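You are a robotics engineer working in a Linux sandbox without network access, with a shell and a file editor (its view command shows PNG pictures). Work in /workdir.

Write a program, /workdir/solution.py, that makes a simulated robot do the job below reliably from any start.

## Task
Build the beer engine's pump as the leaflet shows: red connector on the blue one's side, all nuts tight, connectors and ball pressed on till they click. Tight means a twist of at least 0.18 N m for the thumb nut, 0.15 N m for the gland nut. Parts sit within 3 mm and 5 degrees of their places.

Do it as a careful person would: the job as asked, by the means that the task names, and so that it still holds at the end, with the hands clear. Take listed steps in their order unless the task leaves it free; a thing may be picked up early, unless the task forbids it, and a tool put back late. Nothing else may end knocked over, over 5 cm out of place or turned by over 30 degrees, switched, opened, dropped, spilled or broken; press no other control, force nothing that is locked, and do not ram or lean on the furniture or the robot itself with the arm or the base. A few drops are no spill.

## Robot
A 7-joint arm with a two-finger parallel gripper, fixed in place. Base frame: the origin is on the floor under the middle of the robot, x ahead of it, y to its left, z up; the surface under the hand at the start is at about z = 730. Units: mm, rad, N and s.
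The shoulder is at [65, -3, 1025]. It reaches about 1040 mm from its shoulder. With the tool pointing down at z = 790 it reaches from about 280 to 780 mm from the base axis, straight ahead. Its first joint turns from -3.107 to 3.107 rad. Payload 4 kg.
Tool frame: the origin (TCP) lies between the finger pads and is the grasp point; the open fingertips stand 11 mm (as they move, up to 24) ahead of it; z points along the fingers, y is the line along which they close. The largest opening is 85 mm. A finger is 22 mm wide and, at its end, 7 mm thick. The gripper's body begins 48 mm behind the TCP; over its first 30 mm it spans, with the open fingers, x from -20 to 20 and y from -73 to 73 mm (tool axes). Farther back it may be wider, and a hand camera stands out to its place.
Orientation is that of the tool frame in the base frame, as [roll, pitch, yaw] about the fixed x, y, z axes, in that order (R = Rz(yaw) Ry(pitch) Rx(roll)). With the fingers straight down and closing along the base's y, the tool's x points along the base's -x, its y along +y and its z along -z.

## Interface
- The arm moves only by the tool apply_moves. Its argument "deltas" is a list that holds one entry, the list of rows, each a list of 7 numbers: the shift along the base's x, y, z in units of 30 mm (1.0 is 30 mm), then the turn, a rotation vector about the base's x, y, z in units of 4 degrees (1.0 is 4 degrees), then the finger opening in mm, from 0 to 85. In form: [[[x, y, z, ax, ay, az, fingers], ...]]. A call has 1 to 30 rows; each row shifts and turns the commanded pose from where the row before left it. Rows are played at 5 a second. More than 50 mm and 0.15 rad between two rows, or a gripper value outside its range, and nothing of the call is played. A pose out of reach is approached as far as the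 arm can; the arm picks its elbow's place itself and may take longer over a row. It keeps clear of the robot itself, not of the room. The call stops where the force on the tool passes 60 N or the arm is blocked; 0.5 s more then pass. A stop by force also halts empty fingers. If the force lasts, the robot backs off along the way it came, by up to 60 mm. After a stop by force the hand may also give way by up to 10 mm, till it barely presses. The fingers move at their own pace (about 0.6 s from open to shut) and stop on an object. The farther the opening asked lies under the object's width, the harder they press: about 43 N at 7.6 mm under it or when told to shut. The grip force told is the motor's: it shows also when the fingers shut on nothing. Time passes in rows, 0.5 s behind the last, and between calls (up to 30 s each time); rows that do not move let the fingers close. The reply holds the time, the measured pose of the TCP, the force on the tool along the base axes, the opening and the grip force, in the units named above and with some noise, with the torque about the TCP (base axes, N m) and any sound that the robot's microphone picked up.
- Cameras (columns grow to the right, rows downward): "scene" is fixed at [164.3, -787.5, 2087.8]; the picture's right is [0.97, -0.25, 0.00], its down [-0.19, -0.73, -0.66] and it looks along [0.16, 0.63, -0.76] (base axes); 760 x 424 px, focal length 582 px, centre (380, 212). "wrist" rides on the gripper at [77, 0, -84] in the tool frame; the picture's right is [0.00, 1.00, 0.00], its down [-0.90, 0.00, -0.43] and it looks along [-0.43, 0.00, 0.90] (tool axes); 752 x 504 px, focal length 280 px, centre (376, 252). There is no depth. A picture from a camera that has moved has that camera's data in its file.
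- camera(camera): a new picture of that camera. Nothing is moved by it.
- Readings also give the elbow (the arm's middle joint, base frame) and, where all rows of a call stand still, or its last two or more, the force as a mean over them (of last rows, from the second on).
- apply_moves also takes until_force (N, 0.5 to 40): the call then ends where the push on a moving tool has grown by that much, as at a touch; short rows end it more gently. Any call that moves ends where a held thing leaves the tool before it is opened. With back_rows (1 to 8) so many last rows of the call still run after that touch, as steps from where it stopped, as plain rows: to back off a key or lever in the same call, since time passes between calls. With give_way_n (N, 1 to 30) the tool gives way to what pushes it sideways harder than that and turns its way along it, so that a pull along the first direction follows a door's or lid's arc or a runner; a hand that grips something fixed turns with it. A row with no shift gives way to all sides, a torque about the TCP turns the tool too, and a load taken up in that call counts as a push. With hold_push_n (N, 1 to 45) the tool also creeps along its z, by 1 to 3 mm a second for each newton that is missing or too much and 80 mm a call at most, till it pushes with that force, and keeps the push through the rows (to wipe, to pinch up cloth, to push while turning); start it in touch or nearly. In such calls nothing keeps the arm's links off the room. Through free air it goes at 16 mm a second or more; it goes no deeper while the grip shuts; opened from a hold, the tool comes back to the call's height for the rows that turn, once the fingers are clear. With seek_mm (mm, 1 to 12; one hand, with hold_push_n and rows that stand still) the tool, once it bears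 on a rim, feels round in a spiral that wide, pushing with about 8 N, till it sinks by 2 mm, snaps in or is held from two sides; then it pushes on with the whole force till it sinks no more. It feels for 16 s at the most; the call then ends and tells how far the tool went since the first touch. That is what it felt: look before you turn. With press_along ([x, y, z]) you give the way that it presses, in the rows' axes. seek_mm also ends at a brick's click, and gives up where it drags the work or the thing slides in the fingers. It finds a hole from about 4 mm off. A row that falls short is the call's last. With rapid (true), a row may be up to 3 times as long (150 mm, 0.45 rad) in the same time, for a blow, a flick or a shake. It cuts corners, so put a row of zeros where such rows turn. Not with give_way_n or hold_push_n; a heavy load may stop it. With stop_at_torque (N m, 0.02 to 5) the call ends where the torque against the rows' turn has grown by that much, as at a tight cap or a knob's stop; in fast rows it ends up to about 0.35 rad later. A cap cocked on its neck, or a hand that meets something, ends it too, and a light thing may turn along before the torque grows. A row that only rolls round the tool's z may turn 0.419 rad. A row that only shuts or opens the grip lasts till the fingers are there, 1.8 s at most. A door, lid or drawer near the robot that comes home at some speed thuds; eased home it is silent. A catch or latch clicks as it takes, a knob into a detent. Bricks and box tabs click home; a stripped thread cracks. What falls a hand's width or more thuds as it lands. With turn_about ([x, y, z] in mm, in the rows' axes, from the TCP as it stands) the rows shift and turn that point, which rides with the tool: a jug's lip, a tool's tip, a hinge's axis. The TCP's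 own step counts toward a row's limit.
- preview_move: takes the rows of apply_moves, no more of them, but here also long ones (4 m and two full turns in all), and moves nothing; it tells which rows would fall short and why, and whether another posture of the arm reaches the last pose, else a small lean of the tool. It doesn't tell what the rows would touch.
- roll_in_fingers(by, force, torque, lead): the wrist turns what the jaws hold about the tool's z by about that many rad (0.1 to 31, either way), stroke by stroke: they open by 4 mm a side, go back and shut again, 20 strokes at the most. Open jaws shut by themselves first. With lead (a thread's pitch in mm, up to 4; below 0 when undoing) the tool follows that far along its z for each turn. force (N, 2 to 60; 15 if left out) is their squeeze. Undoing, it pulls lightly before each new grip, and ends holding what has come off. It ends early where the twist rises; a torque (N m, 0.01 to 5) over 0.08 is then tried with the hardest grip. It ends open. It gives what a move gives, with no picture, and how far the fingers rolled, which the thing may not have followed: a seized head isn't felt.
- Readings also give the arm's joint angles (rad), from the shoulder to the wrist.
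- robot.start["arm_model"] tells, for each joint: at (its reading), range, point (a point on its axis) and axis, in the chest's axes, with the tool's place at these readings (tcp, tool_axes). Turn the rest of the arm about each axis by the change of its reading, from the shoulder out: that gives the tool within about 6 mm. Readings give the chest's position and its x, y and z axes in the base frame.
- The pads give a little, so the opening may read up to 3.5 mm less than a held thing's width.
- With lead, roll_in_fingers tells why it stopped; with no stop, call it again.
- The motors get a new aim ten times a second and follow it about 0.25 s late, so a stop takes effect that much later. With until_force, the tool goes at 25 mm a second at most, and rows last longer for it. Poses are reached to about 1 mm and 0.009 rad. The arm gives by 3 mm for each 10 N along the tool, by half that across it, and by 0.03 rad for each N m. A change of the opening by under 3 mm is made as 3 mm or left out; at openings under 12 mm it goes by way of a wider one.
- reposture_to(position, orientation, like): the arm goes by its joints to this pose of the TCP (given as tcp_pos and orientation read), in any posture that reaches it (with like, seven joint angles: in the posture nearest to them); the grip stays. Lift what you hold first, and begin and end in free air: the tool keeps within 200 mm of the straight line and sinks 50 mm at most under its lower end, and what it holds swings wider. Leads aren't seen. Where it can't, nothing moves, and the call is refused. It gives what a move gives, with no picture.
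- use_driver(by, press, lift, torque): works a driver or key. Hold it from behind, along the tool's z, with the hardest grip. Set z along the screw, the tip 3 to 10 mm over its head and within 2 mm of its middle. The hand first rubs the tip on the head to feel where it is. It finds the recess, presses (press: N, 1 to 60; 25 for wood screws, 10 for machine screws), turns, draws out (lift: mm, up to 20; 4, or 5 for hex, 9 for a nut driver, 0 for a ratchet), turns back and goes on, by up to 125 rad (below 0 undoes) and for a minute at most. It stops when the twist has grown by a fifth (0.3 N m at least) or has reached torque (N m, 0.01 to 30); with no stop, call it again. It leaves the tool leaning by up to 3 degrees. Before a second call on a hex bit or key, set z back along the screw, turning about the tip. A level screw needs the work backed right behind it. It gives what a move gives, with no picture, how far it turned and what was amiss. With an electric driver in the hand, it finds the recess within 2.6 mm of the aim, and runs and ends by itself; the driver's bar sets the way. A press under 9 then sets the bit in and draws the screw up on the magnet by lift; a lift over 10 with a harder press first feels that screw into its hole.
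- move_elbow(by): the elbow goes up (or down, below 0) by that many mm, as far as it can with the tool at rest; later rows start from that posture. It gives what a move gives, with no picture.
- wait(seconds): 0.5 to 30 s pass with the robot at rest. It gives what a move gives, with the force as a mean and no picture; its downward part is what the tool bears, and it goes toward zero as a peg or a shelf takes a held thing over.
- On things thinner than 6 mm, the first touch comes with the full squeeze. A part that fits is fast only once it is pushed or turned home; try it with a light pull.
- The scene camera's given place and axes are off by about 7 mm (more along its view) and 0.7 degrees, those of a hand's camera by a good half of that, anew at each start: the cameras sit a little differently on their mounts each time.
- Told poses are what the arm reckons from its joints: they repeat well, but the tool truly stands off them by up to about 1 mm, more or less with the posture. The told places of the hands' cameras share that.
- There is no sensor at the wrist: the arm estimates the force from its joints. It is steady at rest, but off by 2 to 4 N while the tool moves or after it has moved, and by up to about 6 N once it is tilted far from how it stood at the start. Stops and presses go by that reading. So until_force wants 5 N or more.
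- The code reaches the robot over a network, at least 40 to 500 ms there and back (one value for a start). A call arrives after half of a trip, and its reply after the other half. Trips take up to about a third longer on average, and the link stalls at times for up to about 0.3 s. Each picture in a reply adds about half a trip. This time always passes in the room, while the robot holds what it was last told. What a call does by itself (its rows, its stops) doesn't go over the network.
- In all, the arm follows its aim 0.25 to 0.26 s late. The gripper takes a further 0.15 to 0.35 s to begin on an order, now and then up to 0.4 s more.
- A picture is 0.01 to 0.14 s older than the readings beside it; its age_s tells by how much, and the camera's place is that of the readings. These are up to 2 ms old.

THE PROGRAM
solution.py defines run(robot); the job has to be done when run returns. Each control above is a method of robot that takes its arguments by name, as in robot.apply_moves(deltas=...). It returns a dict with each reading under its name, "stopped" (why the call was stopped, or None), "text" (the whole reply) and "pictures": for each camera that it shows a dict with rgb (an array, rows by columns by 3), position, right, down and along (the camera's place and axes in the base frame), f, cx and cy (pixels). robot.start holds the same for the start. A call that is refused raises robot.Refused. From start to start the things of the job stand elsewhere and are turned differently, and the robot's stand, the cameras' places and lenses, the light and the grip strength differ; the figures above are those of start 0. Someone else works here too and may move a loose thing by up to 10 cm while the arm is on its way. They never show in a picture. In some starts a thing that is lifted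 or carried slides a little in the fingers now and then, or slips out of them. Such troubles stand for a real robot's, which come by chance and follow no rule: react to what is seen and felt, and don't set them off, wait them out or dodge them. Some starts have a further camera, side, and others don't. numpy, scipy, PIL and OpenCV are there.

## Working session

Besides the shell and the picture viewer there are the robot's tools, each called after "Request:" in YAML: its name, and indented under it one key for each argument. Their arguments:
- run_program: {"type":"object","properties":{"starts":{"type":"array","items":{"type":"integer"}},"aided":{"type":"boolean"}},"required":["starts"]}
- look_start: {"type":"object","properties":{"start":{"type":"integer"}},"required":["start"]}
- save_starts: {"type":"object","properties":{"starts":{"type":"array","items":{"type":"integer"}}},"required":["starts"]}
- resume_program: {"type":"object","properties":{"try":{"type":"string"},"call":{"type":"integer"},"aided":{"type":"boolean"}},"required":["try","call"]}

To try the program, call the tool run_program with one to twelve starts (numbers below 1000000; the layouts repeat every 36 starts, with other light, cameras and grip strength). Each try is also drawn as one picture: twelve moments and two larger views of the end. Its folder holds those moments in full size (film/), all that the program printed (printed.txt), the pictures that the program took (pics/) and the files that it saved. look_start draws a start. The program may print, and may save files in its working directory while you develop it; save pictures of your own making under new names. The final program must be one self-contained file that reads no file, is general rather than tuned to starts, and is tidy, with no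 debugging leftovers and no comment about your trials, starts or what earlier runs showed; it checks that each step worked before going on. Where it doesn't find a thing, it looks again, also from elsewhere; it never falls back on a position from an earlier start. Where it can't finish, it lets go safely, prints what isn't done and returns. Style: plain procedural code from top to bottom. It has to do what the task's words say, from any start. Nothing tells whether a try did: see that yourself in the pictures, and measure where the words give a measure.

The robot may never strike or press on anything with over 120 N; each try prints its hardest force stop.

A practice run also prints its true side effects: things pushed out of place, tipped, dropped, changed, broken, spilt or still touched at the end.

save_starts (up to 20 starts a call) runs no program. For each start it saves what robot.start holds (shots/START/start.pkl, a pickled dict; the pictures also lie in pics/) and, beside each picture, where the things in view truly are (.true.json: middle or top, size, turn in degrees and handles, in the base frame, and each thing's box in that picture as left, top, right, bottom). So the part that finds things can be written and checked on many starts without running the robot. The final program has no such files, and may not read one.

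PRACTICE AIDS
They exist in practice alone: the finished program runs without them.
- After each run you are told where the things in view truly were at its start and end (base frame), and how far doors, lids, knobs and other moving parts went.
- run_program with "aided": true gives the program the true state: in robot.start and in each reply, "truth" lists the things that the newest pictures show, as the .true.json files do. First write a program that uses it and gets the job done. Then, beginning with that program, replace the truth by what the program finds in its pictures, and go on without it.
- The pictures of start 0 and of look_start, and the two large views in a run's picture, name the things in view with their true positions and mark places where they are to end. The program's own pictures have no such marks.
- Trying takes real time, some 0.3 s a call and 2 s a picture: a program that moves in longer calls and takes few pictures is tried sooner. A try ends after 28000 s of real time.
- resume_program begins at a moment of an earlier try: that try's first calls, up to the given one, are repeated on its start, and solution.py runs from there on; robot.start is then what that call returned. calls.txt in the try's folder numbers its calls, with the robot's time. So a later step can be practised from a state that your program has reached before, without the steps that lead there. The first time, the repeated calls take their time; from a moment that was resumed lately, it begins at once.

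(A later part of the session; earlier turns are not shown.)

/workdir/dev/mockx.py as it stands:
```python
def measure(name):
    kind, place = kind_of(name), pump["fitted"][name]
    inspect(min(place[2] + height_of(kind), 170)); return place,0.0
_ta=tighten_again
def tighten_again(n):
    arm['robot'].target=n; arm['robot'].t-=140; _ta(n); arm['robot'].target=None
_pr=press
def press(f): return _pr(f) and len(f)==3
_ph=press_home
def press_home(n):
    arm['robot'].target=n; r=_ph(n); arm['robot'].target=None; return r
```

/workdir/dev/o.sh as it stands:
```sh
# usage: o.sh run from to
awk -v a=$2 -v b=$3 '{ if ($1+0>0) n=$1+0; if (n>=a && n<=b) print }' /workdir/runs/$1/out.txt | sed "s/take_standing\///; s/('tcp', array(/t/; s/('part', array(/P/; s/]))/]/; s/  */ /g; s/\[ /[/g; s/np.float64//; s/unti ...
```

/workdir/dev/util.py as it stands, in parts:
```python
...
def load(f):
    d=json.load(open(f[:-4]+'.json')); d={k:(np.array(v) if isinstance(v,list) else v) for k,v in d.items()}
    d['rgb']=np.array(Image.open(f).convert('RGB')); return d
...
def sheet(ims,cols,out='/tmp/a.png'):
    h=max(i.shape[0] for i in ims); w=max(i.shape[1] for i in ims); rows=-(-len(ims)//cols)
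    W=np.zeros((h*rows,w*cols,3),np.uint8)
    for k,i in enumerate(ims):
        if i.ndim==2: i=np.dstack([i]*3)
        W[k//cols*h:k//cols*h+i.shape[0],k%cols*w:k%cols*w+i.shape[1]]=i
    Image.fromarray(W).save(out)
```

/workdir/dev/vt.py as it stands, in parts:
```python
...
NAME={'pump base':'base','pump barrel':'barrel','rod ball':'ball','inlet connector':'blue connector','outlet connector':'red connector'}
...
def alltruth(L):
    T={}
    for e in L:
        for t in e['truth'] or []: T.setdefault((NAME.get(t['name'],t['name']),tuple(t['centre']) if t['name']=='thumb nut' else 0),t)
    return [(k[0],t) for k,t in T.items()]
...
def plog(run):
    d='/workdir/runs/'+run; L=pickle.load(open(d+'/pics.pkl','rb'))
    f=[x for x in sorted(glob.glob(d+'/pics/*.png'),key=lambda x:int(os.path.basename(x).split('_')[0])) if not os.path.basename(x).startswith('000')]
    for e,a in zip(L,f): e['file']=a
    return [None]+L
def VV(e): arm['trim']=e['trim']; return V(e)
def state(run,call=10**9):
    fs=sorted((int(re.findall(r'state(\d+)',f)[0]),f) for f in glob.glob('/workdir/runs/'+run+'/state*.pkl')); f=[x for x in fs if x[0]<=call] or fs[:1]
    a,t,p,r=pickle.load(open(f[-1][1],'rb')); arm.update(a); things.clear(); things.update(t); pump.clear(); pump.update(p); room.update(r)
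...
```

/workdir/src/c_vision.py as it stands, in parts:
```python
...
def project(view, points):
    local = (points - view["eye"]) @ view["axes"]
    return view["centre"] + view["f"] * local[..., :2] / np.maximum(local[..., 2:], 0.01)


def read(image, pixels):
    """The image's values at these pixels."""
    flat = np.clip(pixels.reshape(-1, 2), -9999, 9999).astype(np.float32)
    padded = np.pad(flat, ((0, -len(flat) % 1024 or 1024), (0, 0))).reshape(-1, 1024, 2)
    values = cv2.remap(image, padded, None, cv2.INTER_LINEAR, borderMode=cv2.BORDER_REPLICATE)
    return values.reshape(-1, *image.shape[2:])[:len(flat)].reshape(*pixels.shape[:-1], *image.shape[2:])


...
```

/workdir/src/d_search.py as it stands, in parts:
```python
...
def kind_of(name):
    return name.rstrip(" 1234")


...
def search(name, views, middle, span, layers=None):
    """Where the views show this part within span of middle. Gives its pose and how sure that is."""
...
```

View /tmp/a.png

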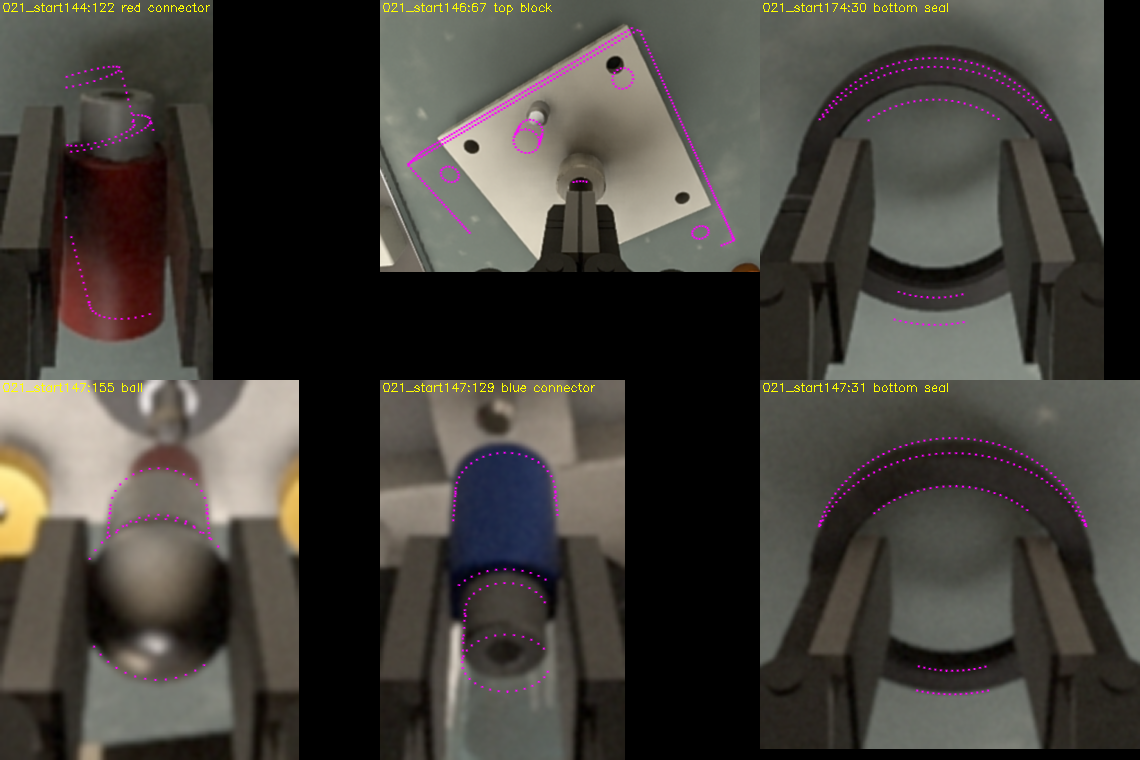

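```bash
cd /workdir/dev; cat > t17.py <<'EOF'
from vt import *
ims=[]
for run in ['024_start%d'%s for s in (0,3,9,13,30)]:
    L=plog(run); state(run)
    idx=[i for i,e in enumerate(L) if e and e['tag'].startswith('drop') and e['tag'].endswith(':look_from/look')]
    for i in idx[1::2]:
        e=L[i]; name=e['tag'].split(':')[0][7:]; k=kind_of(name)
        if k not in sys.argv[1:]: continue
        c=[x for x in e['truth'] if NAME.get(x['name'],x['name'])==k]
        if not c: continue
        x=min(c,key=lambda x:np.linalg.norm(x['centre']-e['things'][name][0])); v=VV(e); u=project(v,np.array(x['centre'])).astype(int)
        r=int(max(x['size'])*280/np.linalg.norm(v['eye']-x['centre'])*.8)+8
        im=v['rgb'][max(u[1]-r,0):u[1]+r,max(u[0]-r,0):u[0]+r]
        if im.size==0: continue
        im=cv2.resize((255*(im/255)**.75).astype(np.uint8),(180,180),interpolation=cv2.INTER_CUBIC); cv2.putText(im,'%s:%d t%d z%d'%(run[9:],i,x['tilt'],x['centre'][2]-730),(2,11),0,.4,(255,255,0)); ims.append(im)
sheet(ims,7)
EOF
python3 t17.py "foot valve" "flap valve" "top seal" "gland nut" "gland seal" "piston" "barrel"
```

```text
(no output)
```

View /tmp/a.png

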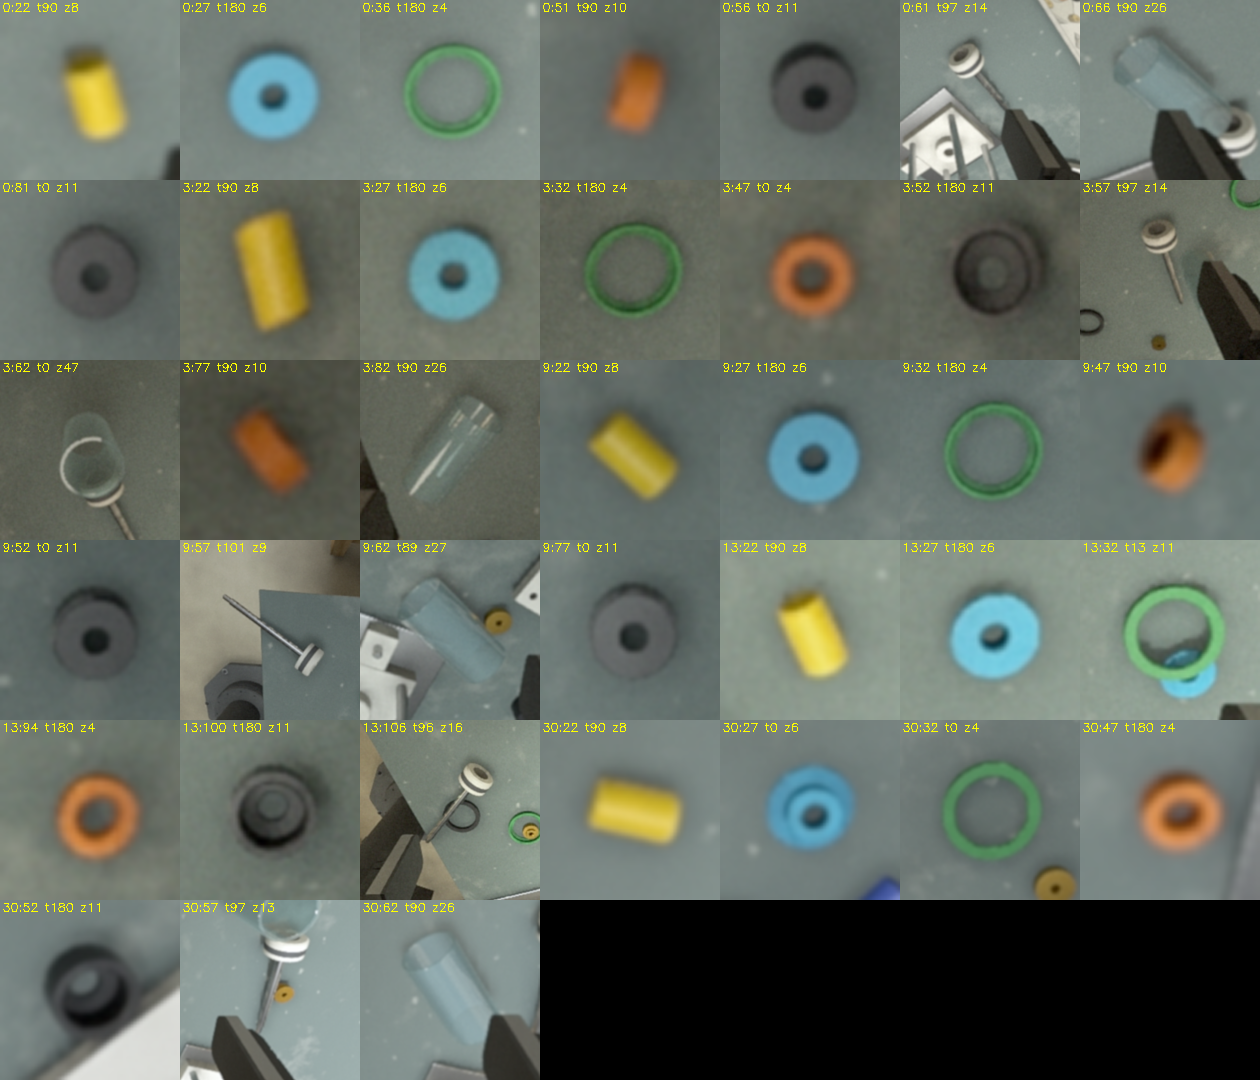

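```bash
cd /workdir/dev; cat > t18.py <<'EOF'
from vt import *
ims=[]
def crop(e,x,tag):
    v=VV(e); u=project(v,np.array(x['centre'])).astype(int)
    r=int(max(x['size'])*280/np.linalg.norm(v['eye']-x['centre'])*.8)+6
    im=load(e['file'])['rgb'][max(u[1]-r,0):u[1]+r,max(u[0]-r,0):u[0]+r]
    im=cv2.resize((255*(im/255)**.7).astype(np.uint8),(200,200),interpolation=cv2.INTER_CUBIC); cv2.putText(im,tag,(2,11),0,.4,(255,255,0)); return im
for k,cond,n in (('foot valve',lambda t:t<5,6),('foot valve',lambda t:t>60,12),('thumb nut',lambda t:t>60,6),('top seal',lambda t:t>160,6),('top seal',lambda t:t<5,6)):
    C=[]
    for run in ['024_start%d'%s for s in (0,3,9,13,30)]:
        L=plog(run); CC=[]
        for i,e in enumerate(L):
            if not e: continue
            for x in e['truth'] or []:
                if NAME.get(x['name'],x['name'])==k and cond(x['tilt']) and not (e['held'] or '').startswith(k):
                    eye=e['p']+e['R']@[77,0,-84]; d=np.linalg.norm(eye-x['centre']); u=(x['centre']-eye)@e['R']
                    if abs(u[1])/d<.6 and u[0]/d>-.5: CC.append((d,e,x,'%s:%d t%d d%d'%(run[9:],i,x['tilt'],d)))
        CC.sort(key=lambda c:c[0]); C+=[(j,c) for j,c in enumerate(CC[:6])]
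    C.sort(key=lambda c:(c[0],c[1][0])); ims+=[crop(*c[1:]) for j,c in C[:n]]
sheet(ims,6)
EOF
python3 t18.py
```

```text
Traceback (most recent call last):
  File "/workdir/dev/t18.py", line 19, in <module>
    C.sort(key=lambda c:(c[0],c[1][0])); ims+=[crop(*c[1:]) for j,c in C[:n]]
                                               ~~~~^^^^^^^^
  File "/workdir/dev/t18.py", line 7, in crop
    im=cv2.resize((255*(im/255)**.7).astype(np.uint8),(200,200),interpolation=cv2.INTER_CUBIC); cv2.putText(im,tag,(2,11),0,.4,(255,255,0)); return im
cv2.error: OpenCV(4.12.0) /io/opencv/modules/imgproc/src/resize.cpp:4208: error: (-215:Assertion failed) !ssize.empty() in function 'resize'
```

View /tmp/a.png

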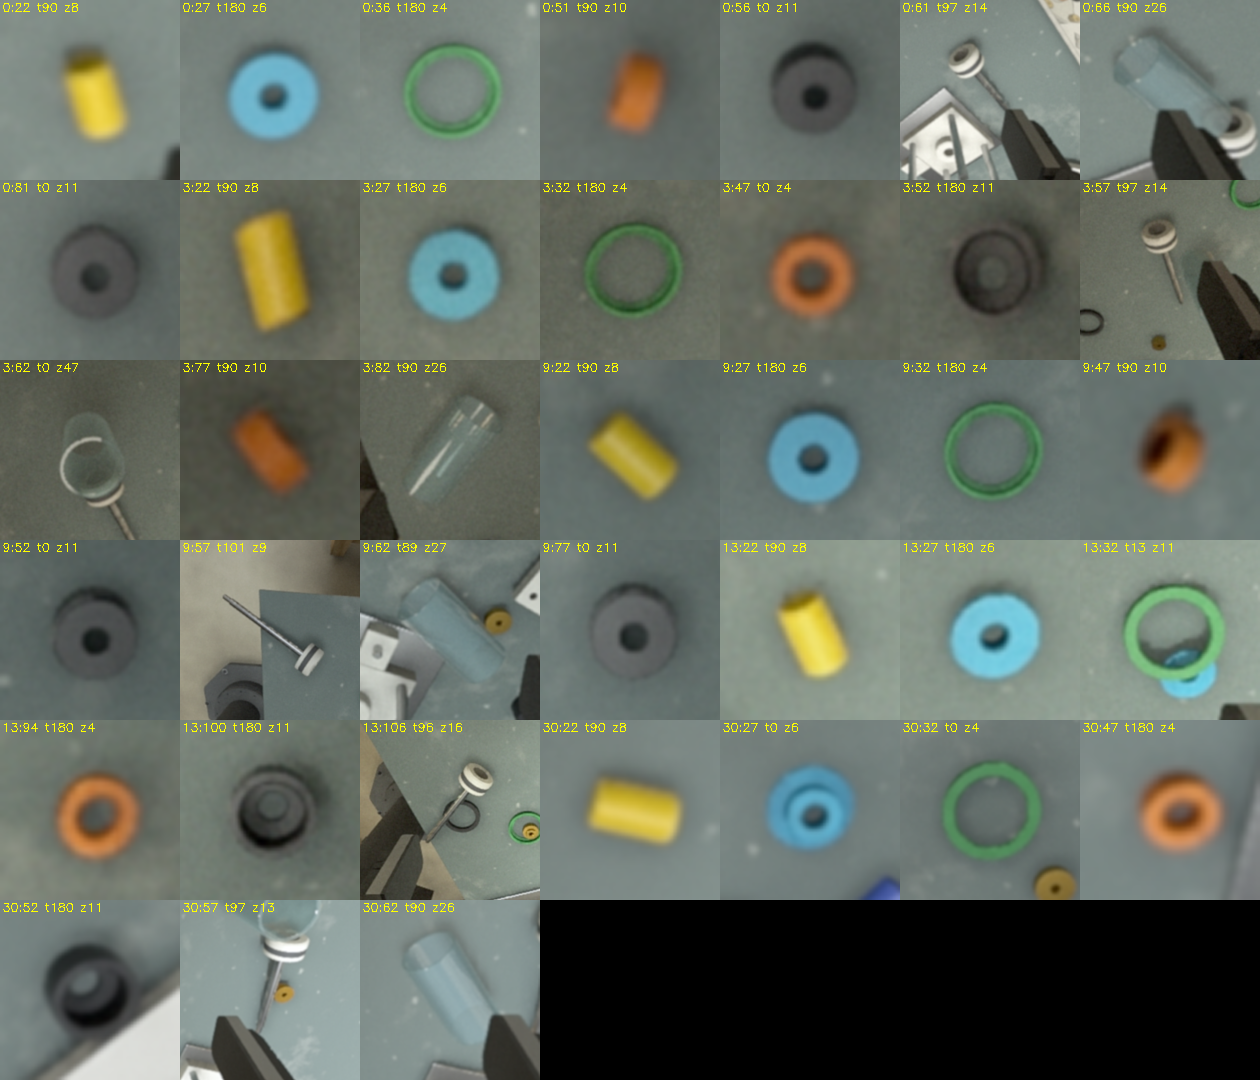

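```bash
cd /workdir/dev; sed -i 's/if abs(u\[1\])\/d<.6 and u\[0\]\/d>-.5:/if abs(u[1])\/d<.6 and -.5<u[0]\/d<.2 and u[2]>0:/' t18.py; python3 t18.py
```

```text
(no output)
```

View /tmp/a.png

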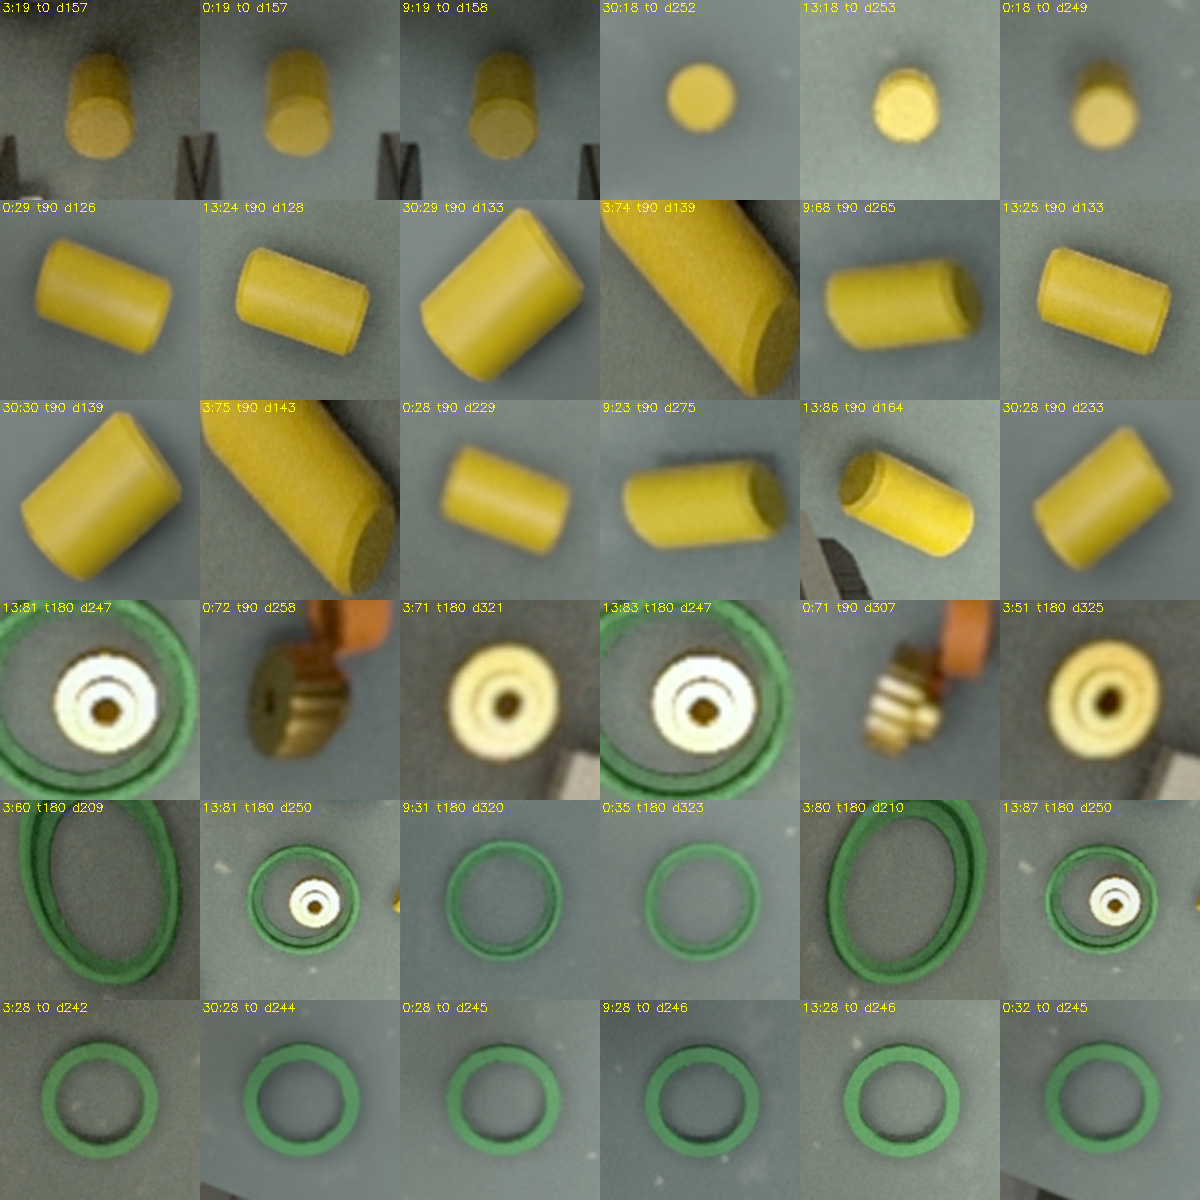

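```bash
cd /workdir; grep -h "> measure" runs/021_*/out.txt | sed 's/    > measure //; s/array//g; s/np.float64//g; s/  */ /g; s/\[ /[/g; s/thumb nut [1-4]/thumb nut/' | sort | awk '{k=$1" "$2; c[k]++; if (k!="thumb nut" || c[k]%4==0) print}' | cut -c1-130; grep -h "heard" runs/021_start14[457]/out.txt | sed 's/.*q \[[^]]*\]//' | sort | uniq -c; grep -h "rolled" runs/021_*/out.txt | sed 's/.*q \[[^]]*\]//; s/[0-9.]\+/N/g' | sort | uniq -c
```

```text
ball (([-0.33, 1.66, 187.38]), (0.027918321034989924)) 0.85 0.36 [(([-0.89, 1.86, 204. ]), 0)]
ball (([-0.59, -0.87, 187.06]), (0.01607983540639527)) 0.76 0.46 [(([-1.02, -0.4 , 204. ]), 0)]
ball (([0.31, -1.61, 187.73]), (0.016908568359510392)) 0.84 0.38 [(([-0.38, -1.44, 204. ]), 1)]
ball (([0.33, -0.72, 186.56]), (0.0228295266716548)) 0.82 0.41 [(([0.04, 0.17, 204. ]), 0)]
ball (([0.45, 1.7 , 187.34]), (0.013846239293727112)) 0.76 0.36 [(([1.1 , 1.97, 204. ]), 1)]
barrel (([-0.01, 1.49, 34.22]), (0.005465172096388828)) 0.68 0.0 [(([0.17, 1.37, 81. ]), 0)]
barrel (([-0.09, 0.41, 33.83]), (0.006396816722053029)) 0.72 0.0 [(([-0.94, 1.56, 81. ]), 0)]
barrel (([0.06, -0.52, 33.9 ]), (0.007714844957698535)) 0.78 0.0 [(([-0.28, -0.84, 81. ]), 0)]
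barrel (([0.11, 0.89, 32.89]), (0.005684395733700893)) 0.68 0.0 [(([0.42, 0.81, 81. ]), 0)]
barrel (([0.13, -0.34, 33.76]), (0.004275776789658599)) 0.77 0.0 [(([0.19, 0.22, 80.8 ]), 0)]
barrel (([0.25, -0.59, 34.09]), (0.004473574037132107)) 0.77 0.0 [(([0. , 0.14, 81. ]), 0)]
barrel (([0.3 , -0.75, 33.07]), (0.003094707664510101)) 0.79 0.0 [(([-0.19, -0.84, 81. ]), 0)]
barrel (([0.43, 1.03, 34.29]), (0.0061075545865699726)) 0.78 0.0 [(([-0.71, 0.28, 81. ]), 0)]
barrel (([0.48, -0.81, 33.92]), (0.004775349098292571)) 0.77 0.0 [(([-0.34, -0.46, 81. ]), 0)]
barrel (([0.57, -0.96, 33.97]), (0.005418563334456777)) 0.75 0.0 [(([-0.26, -1.4 , 81. ]), 0)]
blue connector (([-0.06, -75.88, 27.07]), (0.011290667203784308)) 0.84 0.03 [(([-0.4 , -76.37, 46. ]), 0)]
blue connector (([-0.26, -76.06, 31.24]), (0.028361002784585646)) 0.8 0.03 [(([-0.59, -76.23, 46. ]), 2)]
blue connector (([0.03, -76.07, 27.95]), (0.038996938334979914)) 0.86 0.06 [(([0.08, -78.01, 46. ]), 2)]
blue connector None 0.0 0.0 [(([-0.32, -74.5 , 46. ]), 0)]
blue connector None 0.0 0.0 [(([0.86, -75.06, 46. ]), 0)]
bottom seal (([-0.08, -0.94, 24.97]), (0.038819409581946115)) 0.9 0.69 [(([-0.21, 0.02, 29.8 ]), 0)]
bottom seal (([-0.21, 0.29, 25.33]), (0.03909491833412357)) 0.86 0.76 [(([0.21, 0.76, 30. ]), 0)]
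bottom seal (([-0.28, -0.25, 24.64]), (0.044928663044166595)) 0.88 0.78 [(([-0.74, 0.28, 30. ]), 0)]
bottom seal (([-0.38, -0.78, 25.18]), (0.02215950888298217)) 0.82 0.76 [(([0.18, 0.42, 30. ]), 0)]
bottom seal (([-0.41, -0.83, 26.03]), (0.022566431289864384)) 0.9 0.81 [(([-0.11, -1.32, 30. ]), 0)]
bottom seal (([-0.41, 0.27, 25.35]), (0.05470056640575105)) 0.88 0.86 [(([-0.53, 0.32, 30. ]), 0)]
bottom seal (([0.06, 0.64, 24.94]), (0.03274195114171079)) 0.89 0.69 [(([-0.55, -0.07, 30. ]), 0)]
bottom seal (([0.16, 0.47, 25.46]), (0.04703672235319847)) 0.89 0.72 [(([-1.03, 1.61, 30. ]), 0)]
bottom seal (([0.52, 0.7 , 30.78]), (0.048734395398423884)) 0.72 0.77 [(([0.36, 0.65, 37. ]), 15)]
bottom seal (([0.63, 0.46, 25.12]), (0.024804542908317816)) 0.89 0.79 [(([0.66, 0.6 , 30. ]), 0)]
flap valve (([-0.35, 1.94, 63. ]), (0.024418157024392352)) 0.8 0.34 [(([-0.28, 3.47, 69. ]), 0)]
flap valve (([-0.62, 0.59, 63.84]), (0.014865973264837629)) 0.86 0.46 [(([-0.76, 0. , 69. ]), 0)]
flap valve (([-1.09, 1. , 64.58]), (0.02949579754144351)) 0.9 0.41 [(([-1.55, 2.35, 69. ]), 0)]
flap valve (([-1.28, -1.78, 63.74]), (0.016744188322283624)) 0.8 0.39 [(([-1.26, -1.61, 69. ]), 0)]
flap valve (([0.2 , -1.43, 74.32]), (0.010330905336098515)) 0.57 0.32 [(([-0.81, -2.14, 69. ]), 0)]
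flap valve (([0.8 , -1.82, 63.99]), (0.04070860193770538)) 0.91 0.47 [(([0.59, -1.73, 69. ]), 0)]
flap valve (([0.95, 0.01, 64.23]), (0.02142648692712725)) 0.85 0.3 [(([0.79, 1.06, 68.79]), 0)]
flap valve (([1.04, -1.7 , 64.68]), (0.036628671358840834)) 0.87 0.37 [(([0.83, -1.46, 69. ]), 0)]
flap valve (([1.3 , -1.82, 64.16]), (0.02739643917496568)) 0.87 0.35 [(([0.66, -2.06, 69. ]), 0)]
foot valve (([-0.04, -0.61, 25.27]), (0.010764938017731799)) 0.68 0.61 [(([-0.14, -0.97, 39. ]), 0)]
foot valve (([-0.05, 0.28, 25.67]), (0.0029687532204665822)) 0.88 0.64 [(([-0.87, 1.67, 39. ]), 0)]
foot valve (([-0.13, -0.05, 22.88]), (0.007676665741381923)) 0.72 0.67 [(([0.06, -0.64, 39. ]), 0)]
foot valve (([-0.47, -0.25, 26.93]), (0.004578742090024125)) 0.8 0.65 [(([-0.31, 0.48, 39. ]), 0)]
foot valve (([-0.5 , -0.91, 22.99]), (0.02272255298462774)) 0.75 0.55 [(([0.14, 0.38, 39. ]), 0)]
foot valve (([0. , -0.28, 23.95]), (0.003659135727580494)) 0.83 0.59 [(([0.11, -0.06, 39. ]), 0)]
foot valve (([0.15, 0.1 , 26.1 ]), (0.009989289496454801)) 0.91 0.59 [(([-0.44, 1.46, 38.8 ]), 0)]
foot valve (([0.16, 0.57, 25.61]), (0.008579645265700857)) 0.86 0.75 [(([-0.43, 0.29, 39. ]), 0)]
foot valve (([0.27, -0.26, 24.04]), (0.0178872583488209)) 0.84 0.67 [(([0.05, -1.45, 39. ]), 0)]
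foot valve (([0.28, -0.22, 25.34]), (0.004205931745051158)) 0.91 0.57 [(([0.5 , -0.77, 39. ]), 0)]
gland nut (([-0.1 , 0.33, 147.3 ]), (0.052438342432937164)) 0.83 0.75 [(([0.54, 0.45, 163. ]), 0), (([0.6 , -0.54, 161. ]), 0)]
gland nut (([-0.15, 0.07, 147.82]), (0.03434905520254613)) 0.84 0.58 [(([-0.04, 0.23, 161. ]), 0)]
gland nut (([0.25, 0.29, 148.37]), (0.05032715393033995)) 0.8 0.56 [(([-0.91, 1.86, 163. ]), 0), (([-0.91, 1.86, 161. ]), 0)]
gland nut (([0.36, 0.13, 147.6 ]), (0.031461268015812095)) 0.86 0.68 [(([-0.07, -1.24, 163. ]), 0), (([0.14, -0.26, 161. ]), 0)]
gland nut (([0.46, -0.98, 148.37]), (0.017860737586439142)) 0.84 0.77 [(([0.28, -2.2 , 163. ]), 0), (([0.28, -2.2 , 161. ]), 0)]
gland nut (([1.09, 0.15, 147.92]), (0.04370690248577018)) 0.84 0.57 [(([1.26, 1.91, 161. ]), 0)]
gland seal (([-0.13, 1.11, 158.24]), (0.006943485926795944)) 0.76 0.61 [(([-0.88, 1.92, 163. ]), 0)]
gland seal (([-0.42, -0.75, 158.04]), (0.002947156220971424)) 0.73 0.68 [(([-0.07, -1.35, 163. ]), 0)]
gland seal (([0.06, -0.94, 156.9 ]), (0.004864166935429892)) 0.65 0.76 [(([0.17, -1.99, 163. ]), 0)]
gland seal (([0.29, -0.28, 157.6 ]), (0.011514526550247123)) 0.72 0.64 [(([0.05, 0.04, 163. ]), 0)]
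gland seal (([0.4 , 0.03, 153.91]), (0.007493496679627426)) 0.57 0.72 [(([0.45, 0.54, 163. ]), 0)]
gland seal (([0.45, 1.77, 154.56]), (0.008793423062787211)) 0.65 0.57 [(([0.11, 1.74, 163. ]), 0)]
piston (([-0.1 , -1.46, 40.66]), (0.0007953843091553464)) 0.91 0.37 [(([-0.24, -2.84, 121. ]), 0)]
piston (([-0.7 , 1.57, 41.75]), (0.005180665485390457)) 0.74 0.16 [(([-0.01, 2.49, 121. ]), 0)]
piston (([-0.76, 0.86, 40.87]), (0.0008617798000275796)) 0.87 0.25 [(([-0.87, 1.66, 121. ]), 0)]
piston (([-0.84, -1.37, 40.86]), (0.0030046600021182007)) 0.89 0.15 [(([-1.15, -0.58, 121. ]), 0)]
piston (([-0.92, 0.89, 39.49]), (0.0037064308563377474)) 0.9 0.24 [(([-1.47, 0.7 , 121. ]), 0)]
piston (([0.23, 0.15, 39.22]), (0.002006581375476106)) 0.85 0.14 [(([0.89, 1.34, 120.79]), 0)]
piston (([0.68, -1.48, 40.43]), (0.00031655521483417215)) 0.87 0.43 [(([0.64, -1.54, 121. ]), 0)]
piston (([0.7 , -1.8 , 39.89]), (0.002547356480170003)) 0.91 0.44 [(([0.79, -2.7 , 121. ]), 0)]
piston (([0.9 , -1.44, 40.49]), (0.0013087369764890507)) 0.92 0.24 [(([0.75, -0.79, 121. ]), 0)]
piston (([0.91, 1.3 , 40.51]), (0.0021799380847931055)) 0.81 0.31 [(([1.35, 0.89, 121. ]), 0)]
red connector (([-0.68, -39.41, 144.52]), (0.004433775845151624)) 0.83 0.13 []
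red connector (([0.14, -39.55, 144.09]), (0.02178350378558988)) 0.88 0.12 [(([0.61, -39.31, 165. ]), 2)]
red connector (([0.4 , -38.37, 144.71]), (0.009531950993421284)) 0.87 0.32 [(([0.11, -37.12, 164. ]), 0)]
red connector (([0.49, -39.99, 145.64]), (0.036162701146964356)) 0.83 0.14 []
red connector (([0.82, -38.2 , 144.48]), (0.008157639803935362)) 0.8 0.22 [(([1.33, -37.57, 165. ]), 0)]
thumb nut (([-39.52, -39.51, 144.89]), (0.01237860627288872)) 0.87 0.59 [(([-38.95, -38.62, 152. ]), 0)]
thumb nut (([-40.08, 40.15, 144.69]), (0.015721209820357566)) 0.86 0.61 [(([-40.62, 41.25, 152. ]), 0)]
thumb nut (([-40.18, 39.6 , 144.18]), (0.004754795058388871)) 0.93 0.58 [(([-40.09, 39.14, 152. ]), 0)]
thumb nut (([-40.6 , -39.9 , 144.17]), (0.022204591921039556)) 0.88 0.67 [(([-40.92, -39.14, 152. ]), 0)]
thumb nut (([39.95, -39.99, 143.96]), (0.013095087631471745)) 0.87 0.58 [(([39.1 , -39.89, 152. ]), 0)]
thumb nut (([40.14, 40.4 , 144.71]), (0.004914561838413804)) 0.87 0.48 [(([39.37, 41.36, 152. ]), 0)]
thumb nut (([40.2 , 40. , 144.07]), (0.003110658016797781)) 0.91 0.62 [(([40.52, 40.02, 152. ]), 0)]
thumb nut (([41.57, -39.25, 143.84]), (0.006473573800691923)) 0.86 0.59 [(([40.91, -38.93, 151.63]), 0)]
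top block (([-0.2 , 0.12, 123.31]), (0.005261939976208624)) 0.89 0.57 [(([0.58, -1.03, 127. ]), 0), (([-0.15, 0.18, 141. ]), 0)]
top block (([-0.22, -0.53, 123.67]), (0.00133882664418467)) 0.84 0.61 [(([-0.49, -0.87, 127. ]), 0), (([-0.49, -0.87, 141. ]), 0)]
top block (([0.04, 0.89, 123.57]), (0.0061024285108085006)) 0.83 0.59 [(([-0.81, 2.12, 127. ]), 0), (([-0.81, 2.12, 141. ]), 0)]
top block (([0.11, 0.03, 123.1 ]), (0.010377706399528392)) 0.9 0.7 [(([-0.28, -1.36, 127. ]), 0), (([-0.36, -0.36, 141. ]), 0)]
top block (([0.34, -0.77, 123.49]), (0.0025956965844751664)) 0.88 0.67 [(([0.39, -2.25, 127. ]), 0), (([-0.31, -1.53, 141. ]), 0)]
top block (([0.52, 0.16, 123.23]), (0.0036828048901193923)) 0.86 0.61 [(([-0.17, -1.02, 127. ]), 0), (([0.04, -0.04, 141. ]), 0)]
top block (([0.54, 0.74, 123.5 ]), (0.00048541468295938657)) 0.87 0.46 [(([0.35, 1.08, 140.8 ]), 0)]
top block (([1.19, 0.33, 123.5 ]), (0.003429368055146291)) 0.79 0.51 [(([0.46, 1.51, 127. ]), 0), (([1.45, 1.65, 141. ]), 0)]
top seal (([-0.07, 1.17, 123.63]), (0.011540746876449874)) 0.87 0.8 [(([-1.07, 1.64, 127. ]), 0)]
top seal (([-0.28, -0.95, 123.12]), (0.03941596668584414)) 0.88 0.89 [(([-0.39, -0.72, 127. ]), 0)]
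top seal (([-0.28, 0.54, 122.49]), (0.013599087116416213)) 0.72 0.65 [(([0.15, 1.66, 127. ]), 0)]
top seal (([-0.62, -1.74, 123.26]), (0.02853178591773642)) 0.85 0.78 [(([-0.31, -1.05, 127. ]), 0)]
top seal (([0.21, 1.54, 128.27]), (0.028917276040322345)) 0.42 0.14 [(([9.84, -0.6 , 128. ]), 31)]
top seal (([0.63, -1.25, 123.56]), (0.014368056332411559)) 0.83 0.8 [(([0.65, -2.02, 127. ]), 0)]
top seal (([0.84, -1.67, 122.97]), (0.004222696027364308)) 0.85 0.76 [(([0.79, -1.07, 127. ]), 0)]
top seal (([1.03, 0.39, 124.53]), (0.018577737304966143)) 0.43 0.0 []
top seal (([1.58, -0.82, 117.51]), (0.07692200139150075)) 0.35 0.4 [(([-2.01, -6.62, 130. ]), 17)]
      9  heard: snap
      2  heard: thud
     72  fingers rolled: N
      1  fingers rolled: N | stopped: the arm has no room for the strokes
     68  fingers rolled: N | stopped: the twist at the wrist rose to the torque asked for
```

```bash
cd /workdir; grep -B6 -A6 "no room for the strokes" runs/021_*/out.txt | sed "s/('tcp', array(/t/; s/('part', array(/P/; s/  */ /g" | cut -c1-260; cat dev/mock2.py | head -90
```

```text
runs/021_start145/out.txt- > sight thumb nut [40.14 40.18] 0.69
runs/021_start145/out.txt- 252 436s feel_in/hold_at until_force=10 P[ 40.88, 40.13, 160.41])) F [-0.5 -2.2 3. ] w 25.5 33.0 q [ 0.25 -0.08 0.9 0.12] 
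runs/021_start145/out.txt- 253 438s feel_in/hold_at/settle P[ 39.6 , 40.19, 159.11])) F [ 0. -1.2 2.7] w 25.5 32.5 q [ 0.25 -0.08 0.9 0.12] 
runs/021_start145/out.txt- 254 439s feel_in/hold_at/settle P[ 39.88, 40.02, 159.21])) F [-1.1 -0.2 1.9] w 25.5 33.3 q [ 0.25 -0.09 0.9 0.14] 
runs/021_start145/out.txt- 255 441s feel_in/lower until_force=6 P[ 39.85, 40.52, 150.6 ])) F [-1.5 -1.5 3.6] w 25.5 32.7 q [ 0.24 -0.1 0.87 0.14] stopped in row 5: the force on the tool changed by as much as was asked; the commanded pose now lies on the row's 
runs/021_start145/out.txt- 256 502s screw_tight roll_in_fingers P[ 38.67, 37.95, 149.01])) F [-1.7 0. 1.9] w 38.5 0.1 q [ 1.6 -0.86 1.29 -3.06] fingers rolled: 13.456
runs/021_start145/out.txt: 257 533s screw_tight roll_in_fingers P[ 39.87, 36.83, 149.42])) F [0.5 0.3 3.2] w 26.0 33.1 q [ 1.93 -1.06 1.69 -2.09] fingers rolled: 0.0 | stopped: the arm has no room for the strokes
runs/021_start145/out.txt- 258 599s screw_tight roll_in_fingers P[ 39.15, 38.19, 147.71])) F [-0.1 0.3 3. ] w 38.8 0.1 q [ 2.07 -1.11 1.89 -2.7 ] fingers rolled: 6.981
runs/021_start145/out.txt- 259 666s screw_tight roll_in_fingers P[ 38.66, 37.98, 144.73])) F [-1.5 1.5 1.1] w 38.8 0.1 q [ 2.08 -1.12 1.88 -2.72] fingers rolled: 6.283
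runs/021_start145/out.txt- 260 733s screw_tight roll_in_fingers P[ 38.67, 37.7 , 143.16])) F [-0.7 0.3 1.8] w 38.5 0.1 q [ 2.09 -1.12 1.89 -2.73] fingers rolled: 6.283
runs/021_start145/out.txt- 261 804s screw_tight roll_in_fingers P[ 40.1 , 37.04, 142.65])) F [-4.2 -0.5 0.2] w 38.5 0.0 q [ 2.07 -1.12 1.86 -1.87] fingers rolled: 5.358 | stopped: the twist at the wrist rose to the torque asked for
runs/021_start145/out.txt- 262 806s let_go/set_grip t[273.2, 297.2, 904.4])) F [-4.2 -0.5 0.2] w 38.5 0.0 q [ 2.07 -1.12 1.86 -1.87] 
runs/021_start145/out.txt- 263 807s let_go/rise t[273.2, 297.1, 929.3])) F [0.3 2.2 0.9] w 38.5 0.0 q [ 2.04 -1.05 1.79 -1.93] 
"""Kinematic stand-in with faked vision."""
exec(open('/workdir/dev/vt.py').read())
import traceback
G=globals()
def world(st):
    room.clear(); things.clear(); pump.clear()
    if os.path.exists(f'/workdir/dev/world{st}.pkl'):
        r,t,p=pickle.load(open(f'/workdir/dev/world{st}.pkl','rb')); room.update(r); things.update(t); pump.update(p)
    else:
        T={}
        for f in glob.glob(f'/workdir/shots/{st}/pics/*.true.json'):
            for t in json.load(open(f))['things']: T[t['name'],tuple(t['centre'])]=t
        n=0; room['columns']=[]
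        for t in T.values():
            k=NAME.get(t['name'],t['name']); p,R=truepose(t)
            if k=='thumb nut': n+=1; k+=f' {n}'
            if k=='base': pump['p'],pump['R']=p,R
            else: things[k]=p,R
        P=np.array([p[:2]+70*heading(a)[:2] for p,R in things.values() for a in ROUND]+[pump['p'][:2]+150*heading(a)[:2] for a in ROUND],np.float32)
        room['outline']=cv2.boxPoints(cv2.minAreaRect(P)); pump['fitted']={}; arm['held']=None
        rng=np.random.default_rng(st)
        for s in STEPS:
            while s[0] not in things:
                q=np.array([*rng.uniform([0,-500],[1000,900]),TABLE])
                if cv2.pointPolygonTest(room['outline'],(q[0],q[1]),True)>70 and gap_to(q[None],obstacles())>35 and distance_out(q)<900:
                    things[s[0]]=resting(kind_of(s[0]),q,rng.uniform(0,6.3),kind_of(s[0]) in LYING)
    room['kept free']=[]; pump['fitted']={}; pump['views']=[]
class Robot:
    class Refused(Exception): pass
    def __init__(s,st):
        s.start=pickle.load(open(f'/workdir/shots/{st}/start.pkl','rb')); s.p=np.array(s.start['tcp_pos']); s.R=Rotation.from_euler('xyz',s.start['orientation']).as_matrix(); s.w=85; s.t=0; s.block=0; s.pics=0; s.calls=0; s.q=None; s.target=None
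    def rep(s,text=''):
        q,d=joints_for(s.p,s.R); s.calls+=1
        return dict(s.start,time=s.t,tcp_pos=list(s.p),orientation=list(Rotation.from_matrix(s.R).as_euler('xyz')),gripper_width=max(s.w,s.block),**{'joint angles':list(q)},elbow=[0,0,2000],text=text,stopped=None,grip_force=5)
    def apply_moves(s,deltas,**k):
        assert 1<=len(deltas[0])<=30
        for r in deltas[0]:
            assert np.linalg.norm(r[:3])*30<=50 and np.radians(np.linalg.norm(r[3:6])*4)<=.15 and 0<=r[6]<=85,r
            s.p=s.p+np.array(r[:3])*30; s.R=Rotation.from_rotvec(np.radians(r[3:6])*4).as_matrix()@s.R; s.w=r[6]; s.t+=max(.2,np.linalg.norm(r[:3])*30/25*('until_force' in k))
            q,d=joints_for(s.p,s.R)
            if d>FULL_STRETCH+6 or d<255 or abs(q[5])>2.08: say('  !reach %.0f q6 %.2f'%(d,q[5]))
            if s.q is not None and abs(q[6]+q[4]*np.cos(q[5])-s.q[6]-s.q[4]*np.cos(s.q[5]))>1: say('  !flip',s.q,q)
            s.q=q
            if COLL:
                P=hand_points(max(s.w,s.block))[::2]@s.R.T+s.p; g=gap_to(P,obstacles(s.target),5)
                if g<-0.6 and not s.fitting or P[:,2].min()<TABLE: say('  !gap %.1f z %.1f'%(g,P[:,2].min()-TABLE))
        s.t+=.7; return s.rep('heard' if 'hold_push_n' in k else '')
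    def wait(s,seconds): s.t+=seconds; return s.rep()
    def move_elbow(s,by): return s.rep()
    def roll_in_fingers(s,**k): s.t+=150; s.w=max(s.w,s.block)+8; return s.rep('twist')
    def reposture_to(s,position,orientation,like): say('  reposture'); s.q=None; s.p=np.array(position); s.R=Rotation.from_euler('xyz',orientation).as_matrix(); return s.rep()
last=[None]
def say(*a):
    k=(a[0][:6],cur[0])
    if k!=last[0]: print('   ',cur[0],[f.name for f in traceback.extract_stack()[3:-2] if f.name not in('w','play','move','shift')],*a)
    last[0]=k
cur=[''];COLL=True
def look(): arm['robot'].pics+=1
def confirm(name,views): return True
def check_hold(view): pass
def refit_pump(views,slack=4): return 0.0
def sight(kind,spot,views): return np.array(spot,float)
def fit(shape,p,R,*a,**k): return p,R,0.9
def survey(): world(ST); rise(60); move(polar(.5,450,1090),hand_axes(.5))
_take=take
def take(name,choose):
    r=arm['robot']
    def ch():
        g=choose()
        if g is not None: r.block=g[3]; r.target=name
        return g
    r.fitting=False; ok=_take(name,ch); takes.append(name) if ok else 0; return ok
_let=let_go
def let_go(*a): _let(*a); arm['robot'].block=0; arm['robot'].target=None; arm['robot'].fitting=False
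_fp=do_step
def do_step(*s):
    cur[0]=s[0]
    return _fp(*s)
_fi=feel_in
def feel_in(*a): arm['robot'].fitting=True; return _fi(*a)
if os.path.exists('/workdir/dev/mockx.py'): exec(open('/workdir/dev/mockx.py').read())
for ST in map(int,sys.argv[1:]):
    r=Robot(ST); r.fitting=False; t=time.time(); takes=[]; cur[0]=''
    try: run(r)
    except Exception: traceback.print_exc(file=sys.stdout)
    print(ST,'robot %.0f s, pics %d, calls %d, cpu %.0f, fitted %d'%(r.t,r.pics,r.calls,time.time()-t,len(pump['fitted'])),'extra:',{n:takes.count(n)-1 for n in set(takes) if takes.count(n)>1 or n=='base'},flush=True)
```

```bash
cd /workdir; python3 - <<'EOF'
import re,glob
import numpy as np
for f in sorted(glob.glob('runs/021_*/out.txt')):
    L=open(f).read().split('\n'); out=[]; prev=None
    for l in L:
        m=re.search(r' q \[([^\]]*)\]',l)
        if not m: continue
        q=[float(x) for x in m.group(1).split()]
        if 'roll_in_fingers' in l:
            r=float(re.search(r'rolled: ([-\d.]+)',l).group(1))
            out.append('%s%.1f/%.1f>%.1f/%.1f:%.0f%s'%('*' if 'again' in l else '',prev[0],prev[3],q[0],q[3],r,'T' if 'twist' in l else ''))
        prev=q
    print(f[14:17],' '.join(out))
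EOF
```

```text
144 0.2/0.1>0.7/-3.0:16 0.7/-3.0>0.7/-3.0:16 0.7/-3.0>0.0/-0.7:7T -0.1/-0.5>1.1/-3.1:16 1.1/-3.1>1.1/-3.1:13 1.1/-3.1>0.2/-0.8:10T 0.1/0.1>0.7/-3.0:16 0.7/-3.0>0.6/-3.0:16 0.6/-3.0>-0.1/-0.4:6T -0.3/0.6>1.0/-3.1:17 1.0/-3.1>1.1/-3.1:13 1.1/-3.1>0.5/-1.7:8T *0.1/0.0>0.1/-0.2:0T *0.1/-0.4>0.5/-1.9:1T *0.0/0.0>0.1/-0.4:0T *-0.1/0.7>-0.1/0.5:0T 0.1/-0.0>0.7/-3.0:16 0.7/-3.0>-0.0/-0.6:3T
145 0.2/0.1>1.6/-3.1:13 1.6/-3.1>1.9/-2.1:0 1.9/-2.1>2.1/-2.7:7 2.1/-2.7>2.1/-2.7:6 2.1/-2.7>2.1/-2.7:6 2.1/-2.7>2.1/-1.9:5T 0.3/-0.3>1.2/-3.1:16 1.2/-3.1>1.3/-3.1:13 1.3/-3.1>0.4/-0.7:10T 0.3/0.2>1.7/-3.1:17 1.7/-3.1>1.7/-3.1:13 1.7/-3.1>1.2/-1.9:9T 0.0/0.4>1.2/-3.1:17 1.2/-3.1>1.2/-3.1:13 1.2/-3.1>0.7/-1.9:9T *0.2/0.1>0.2/0.0:0T *0.4/-0.3>0.6/-1.2:4T *0.3/0.2>0.3/0.2:0T *0.1/0.6>0.1/0.4:0T 0.3/0.1>1.4/-3.1:16 1.4/-3.1>0.9/-2.0:2T
146 -0.3/-0.0>0.2/-2.7:15 0.2/-2.7>0.3/-2.7:16 0.3/-2.7>-0.2/0.6:7T -0.1/-0.1>0.6/-2.9:16 0.6/-2.9>0.5/-2.8:16 0.5/-2.8>-0.0/-0.7:7T -0.1/-0.2>0.5/-2.8:15 0.5/-2.8>0.5/-2.8:16 0.5/-2.8>-0.3/0.2:7T -0.1/-0.2>0.4/-2.7:15 0.4/-2.7>0.4/-2.7:16 0.4/-2.7>-0.1/0.2:7T *-0.1/-0.1>-0.1/-0.3:0T *-0.1/-0.1>-0.1/-0.3:0T
147 0.7/0.4>1.1/-3.0:16 1.1/-3.0>1.0/-3.1:16 1.0/-3.1>0.8/-2.2:6T 0.3/-0.5>1.3/-3.1:16 1.3/-3.1>1.3/-3.1:13 1.3/-3.1>0.6/-0.8:10T 0.3/0.2>1.0/-3.1:16 1.0/-3.1>1.0/-3.1:16 1.0/-3.1>0.7/-2.0:6T 0.0/0.7>1.3/-3.1:17 1.3/-3.1>1.3/-3.1:16 1.3/-3.1>0.8/-1.7:5T *0.3/0.2>0.4/0.1:0T *0.4/-0.5>0.4/-0.5:0T *0.2/0.2>0.2/0.1:0T *0.1/0.8>0.2/0.7:0T 0.3/0.1>1.2/-3.1:16 1.2/-3.1>0.8/-2.0:2T
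150 -0.1/-0.2>1.6/-3.1:16 1.6/-3.1>1.6/-3.1:13 1.6/-3.1>1.1/-2.2:9T 0.8/-0.2>1.2/-3.1:16 1.2/-3.1>1.2/-3.1:13 1.2/-3.1>0.4/-0.8:10T -0.4/-0.1>1.7/-3.1:17 1.7/-3.1>1.7/-3.1:13 1.7/-3.1>1.2/-2.0:9T 0.0/0.5>1.2/-3.0:17 1.2/-3.0>1.2/-3.1:16 1.2/-3.1>0.8/-1.8:6T *0.3/-0.0>0.3/-0.0:0T *0.5/-0.4>0.7/-1.4:1T *0.4/0.2>0.4/0.1:0T *0.3/0.4>0.3/0.4:0T
152 
153 0.6/0.2>1.9/-3.1:17 1.9/-3.1>1.9/-3.1:16 1.9/-3.1>1.5/-1.7:5T 0.3/0.1>1.4/-3.1:16 1.4/-3.1>1.4/-3.1:16 1.4/-3.1>1.0/-2.0:6T 0.6/0.7>1.7/-3.1:17 1.7/-3.1>1.7/-3.1:16 1.7/-3.1>1.1/-1.6:5T 0.6/1.1>1.6/-3.1:17 1.6/-3.1>1.6/-3.1:13 1.6/-3.1>0.9/-1.2:8T *0.6/0.3>0.6/0.2:0T *0.6/0.3>0.7/0.2:0T *0.6/0.7>0.6/0.5:0T *0.4/1.0>0.5/0.6:0T 0.0/0.3>1.7/-3.1:17 1.7/-3.1>1.2/-1.6:2T
157 
166 0.3/-0.0>1.1/-3.1:16 1.1/-3.1>1.1/-3.1:16 1.1/-3.1>0.3/-0.6:6T 0.4/-0.6>0.8/-2.9:15 0.8/-2.9>0.8/-2.9:16 0.8/-2.9>0.1/-0.4:7T -0.5/-0.3>1.1/-3.1:16 1.1/-3.1>1.1/-3.1:16 1.1/-3.1>0.9/-2.6:6T 0.1/0.3>0.8/-2.9:16 0.8/-2.9>0.7/-2.9:16 0.7/-2.9>0.5/-2.0:6T *-0.0/-0.2>0.0/-0.3:0T *0.2/-0.6>0.2/-0.8:0T *0.0/0.0>0.2/-0.4:7T *-0.0/0.2>0.1/-0.1:0T 0.1/-0.0>0.9/-3.1:16 0.9/-3.1>0.6/-2.1:2T
174 0.2/-0.5>0.7/-3.1:15 0.7/-3.1>0.7/-3.0:16 0.7/-3.0>-0.3/-0.1:7T -0.4/0.6>0.6/-3.1:17 0.6/-3.1>0.6/-3.1:16 0.6/-3.1>0.3/-1.9:6T -0.2/-0.1>1.1/-3.1:16 1.1/-3.1>1.1/-3.1:13 1.1/-3.1>0.7/-2.2:9T 0.1/0.0>0.5/-2.9:16 0.5/-2.9>0.5/-2.9:16 0.5/-2.9>-0.1/-0.5:10T *-0.1/-0.7>0.0/-1.1:0T *-0.4/0.6>-0.3/0.4:0T *-0.2/-0.1>0.2/-0.4:4T *0.0/0.0>0.0/0.0:0T 0.1/-0.5>0.6/-3.0:15 0.6/-3.0>-0.0/-0.9:3T
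```

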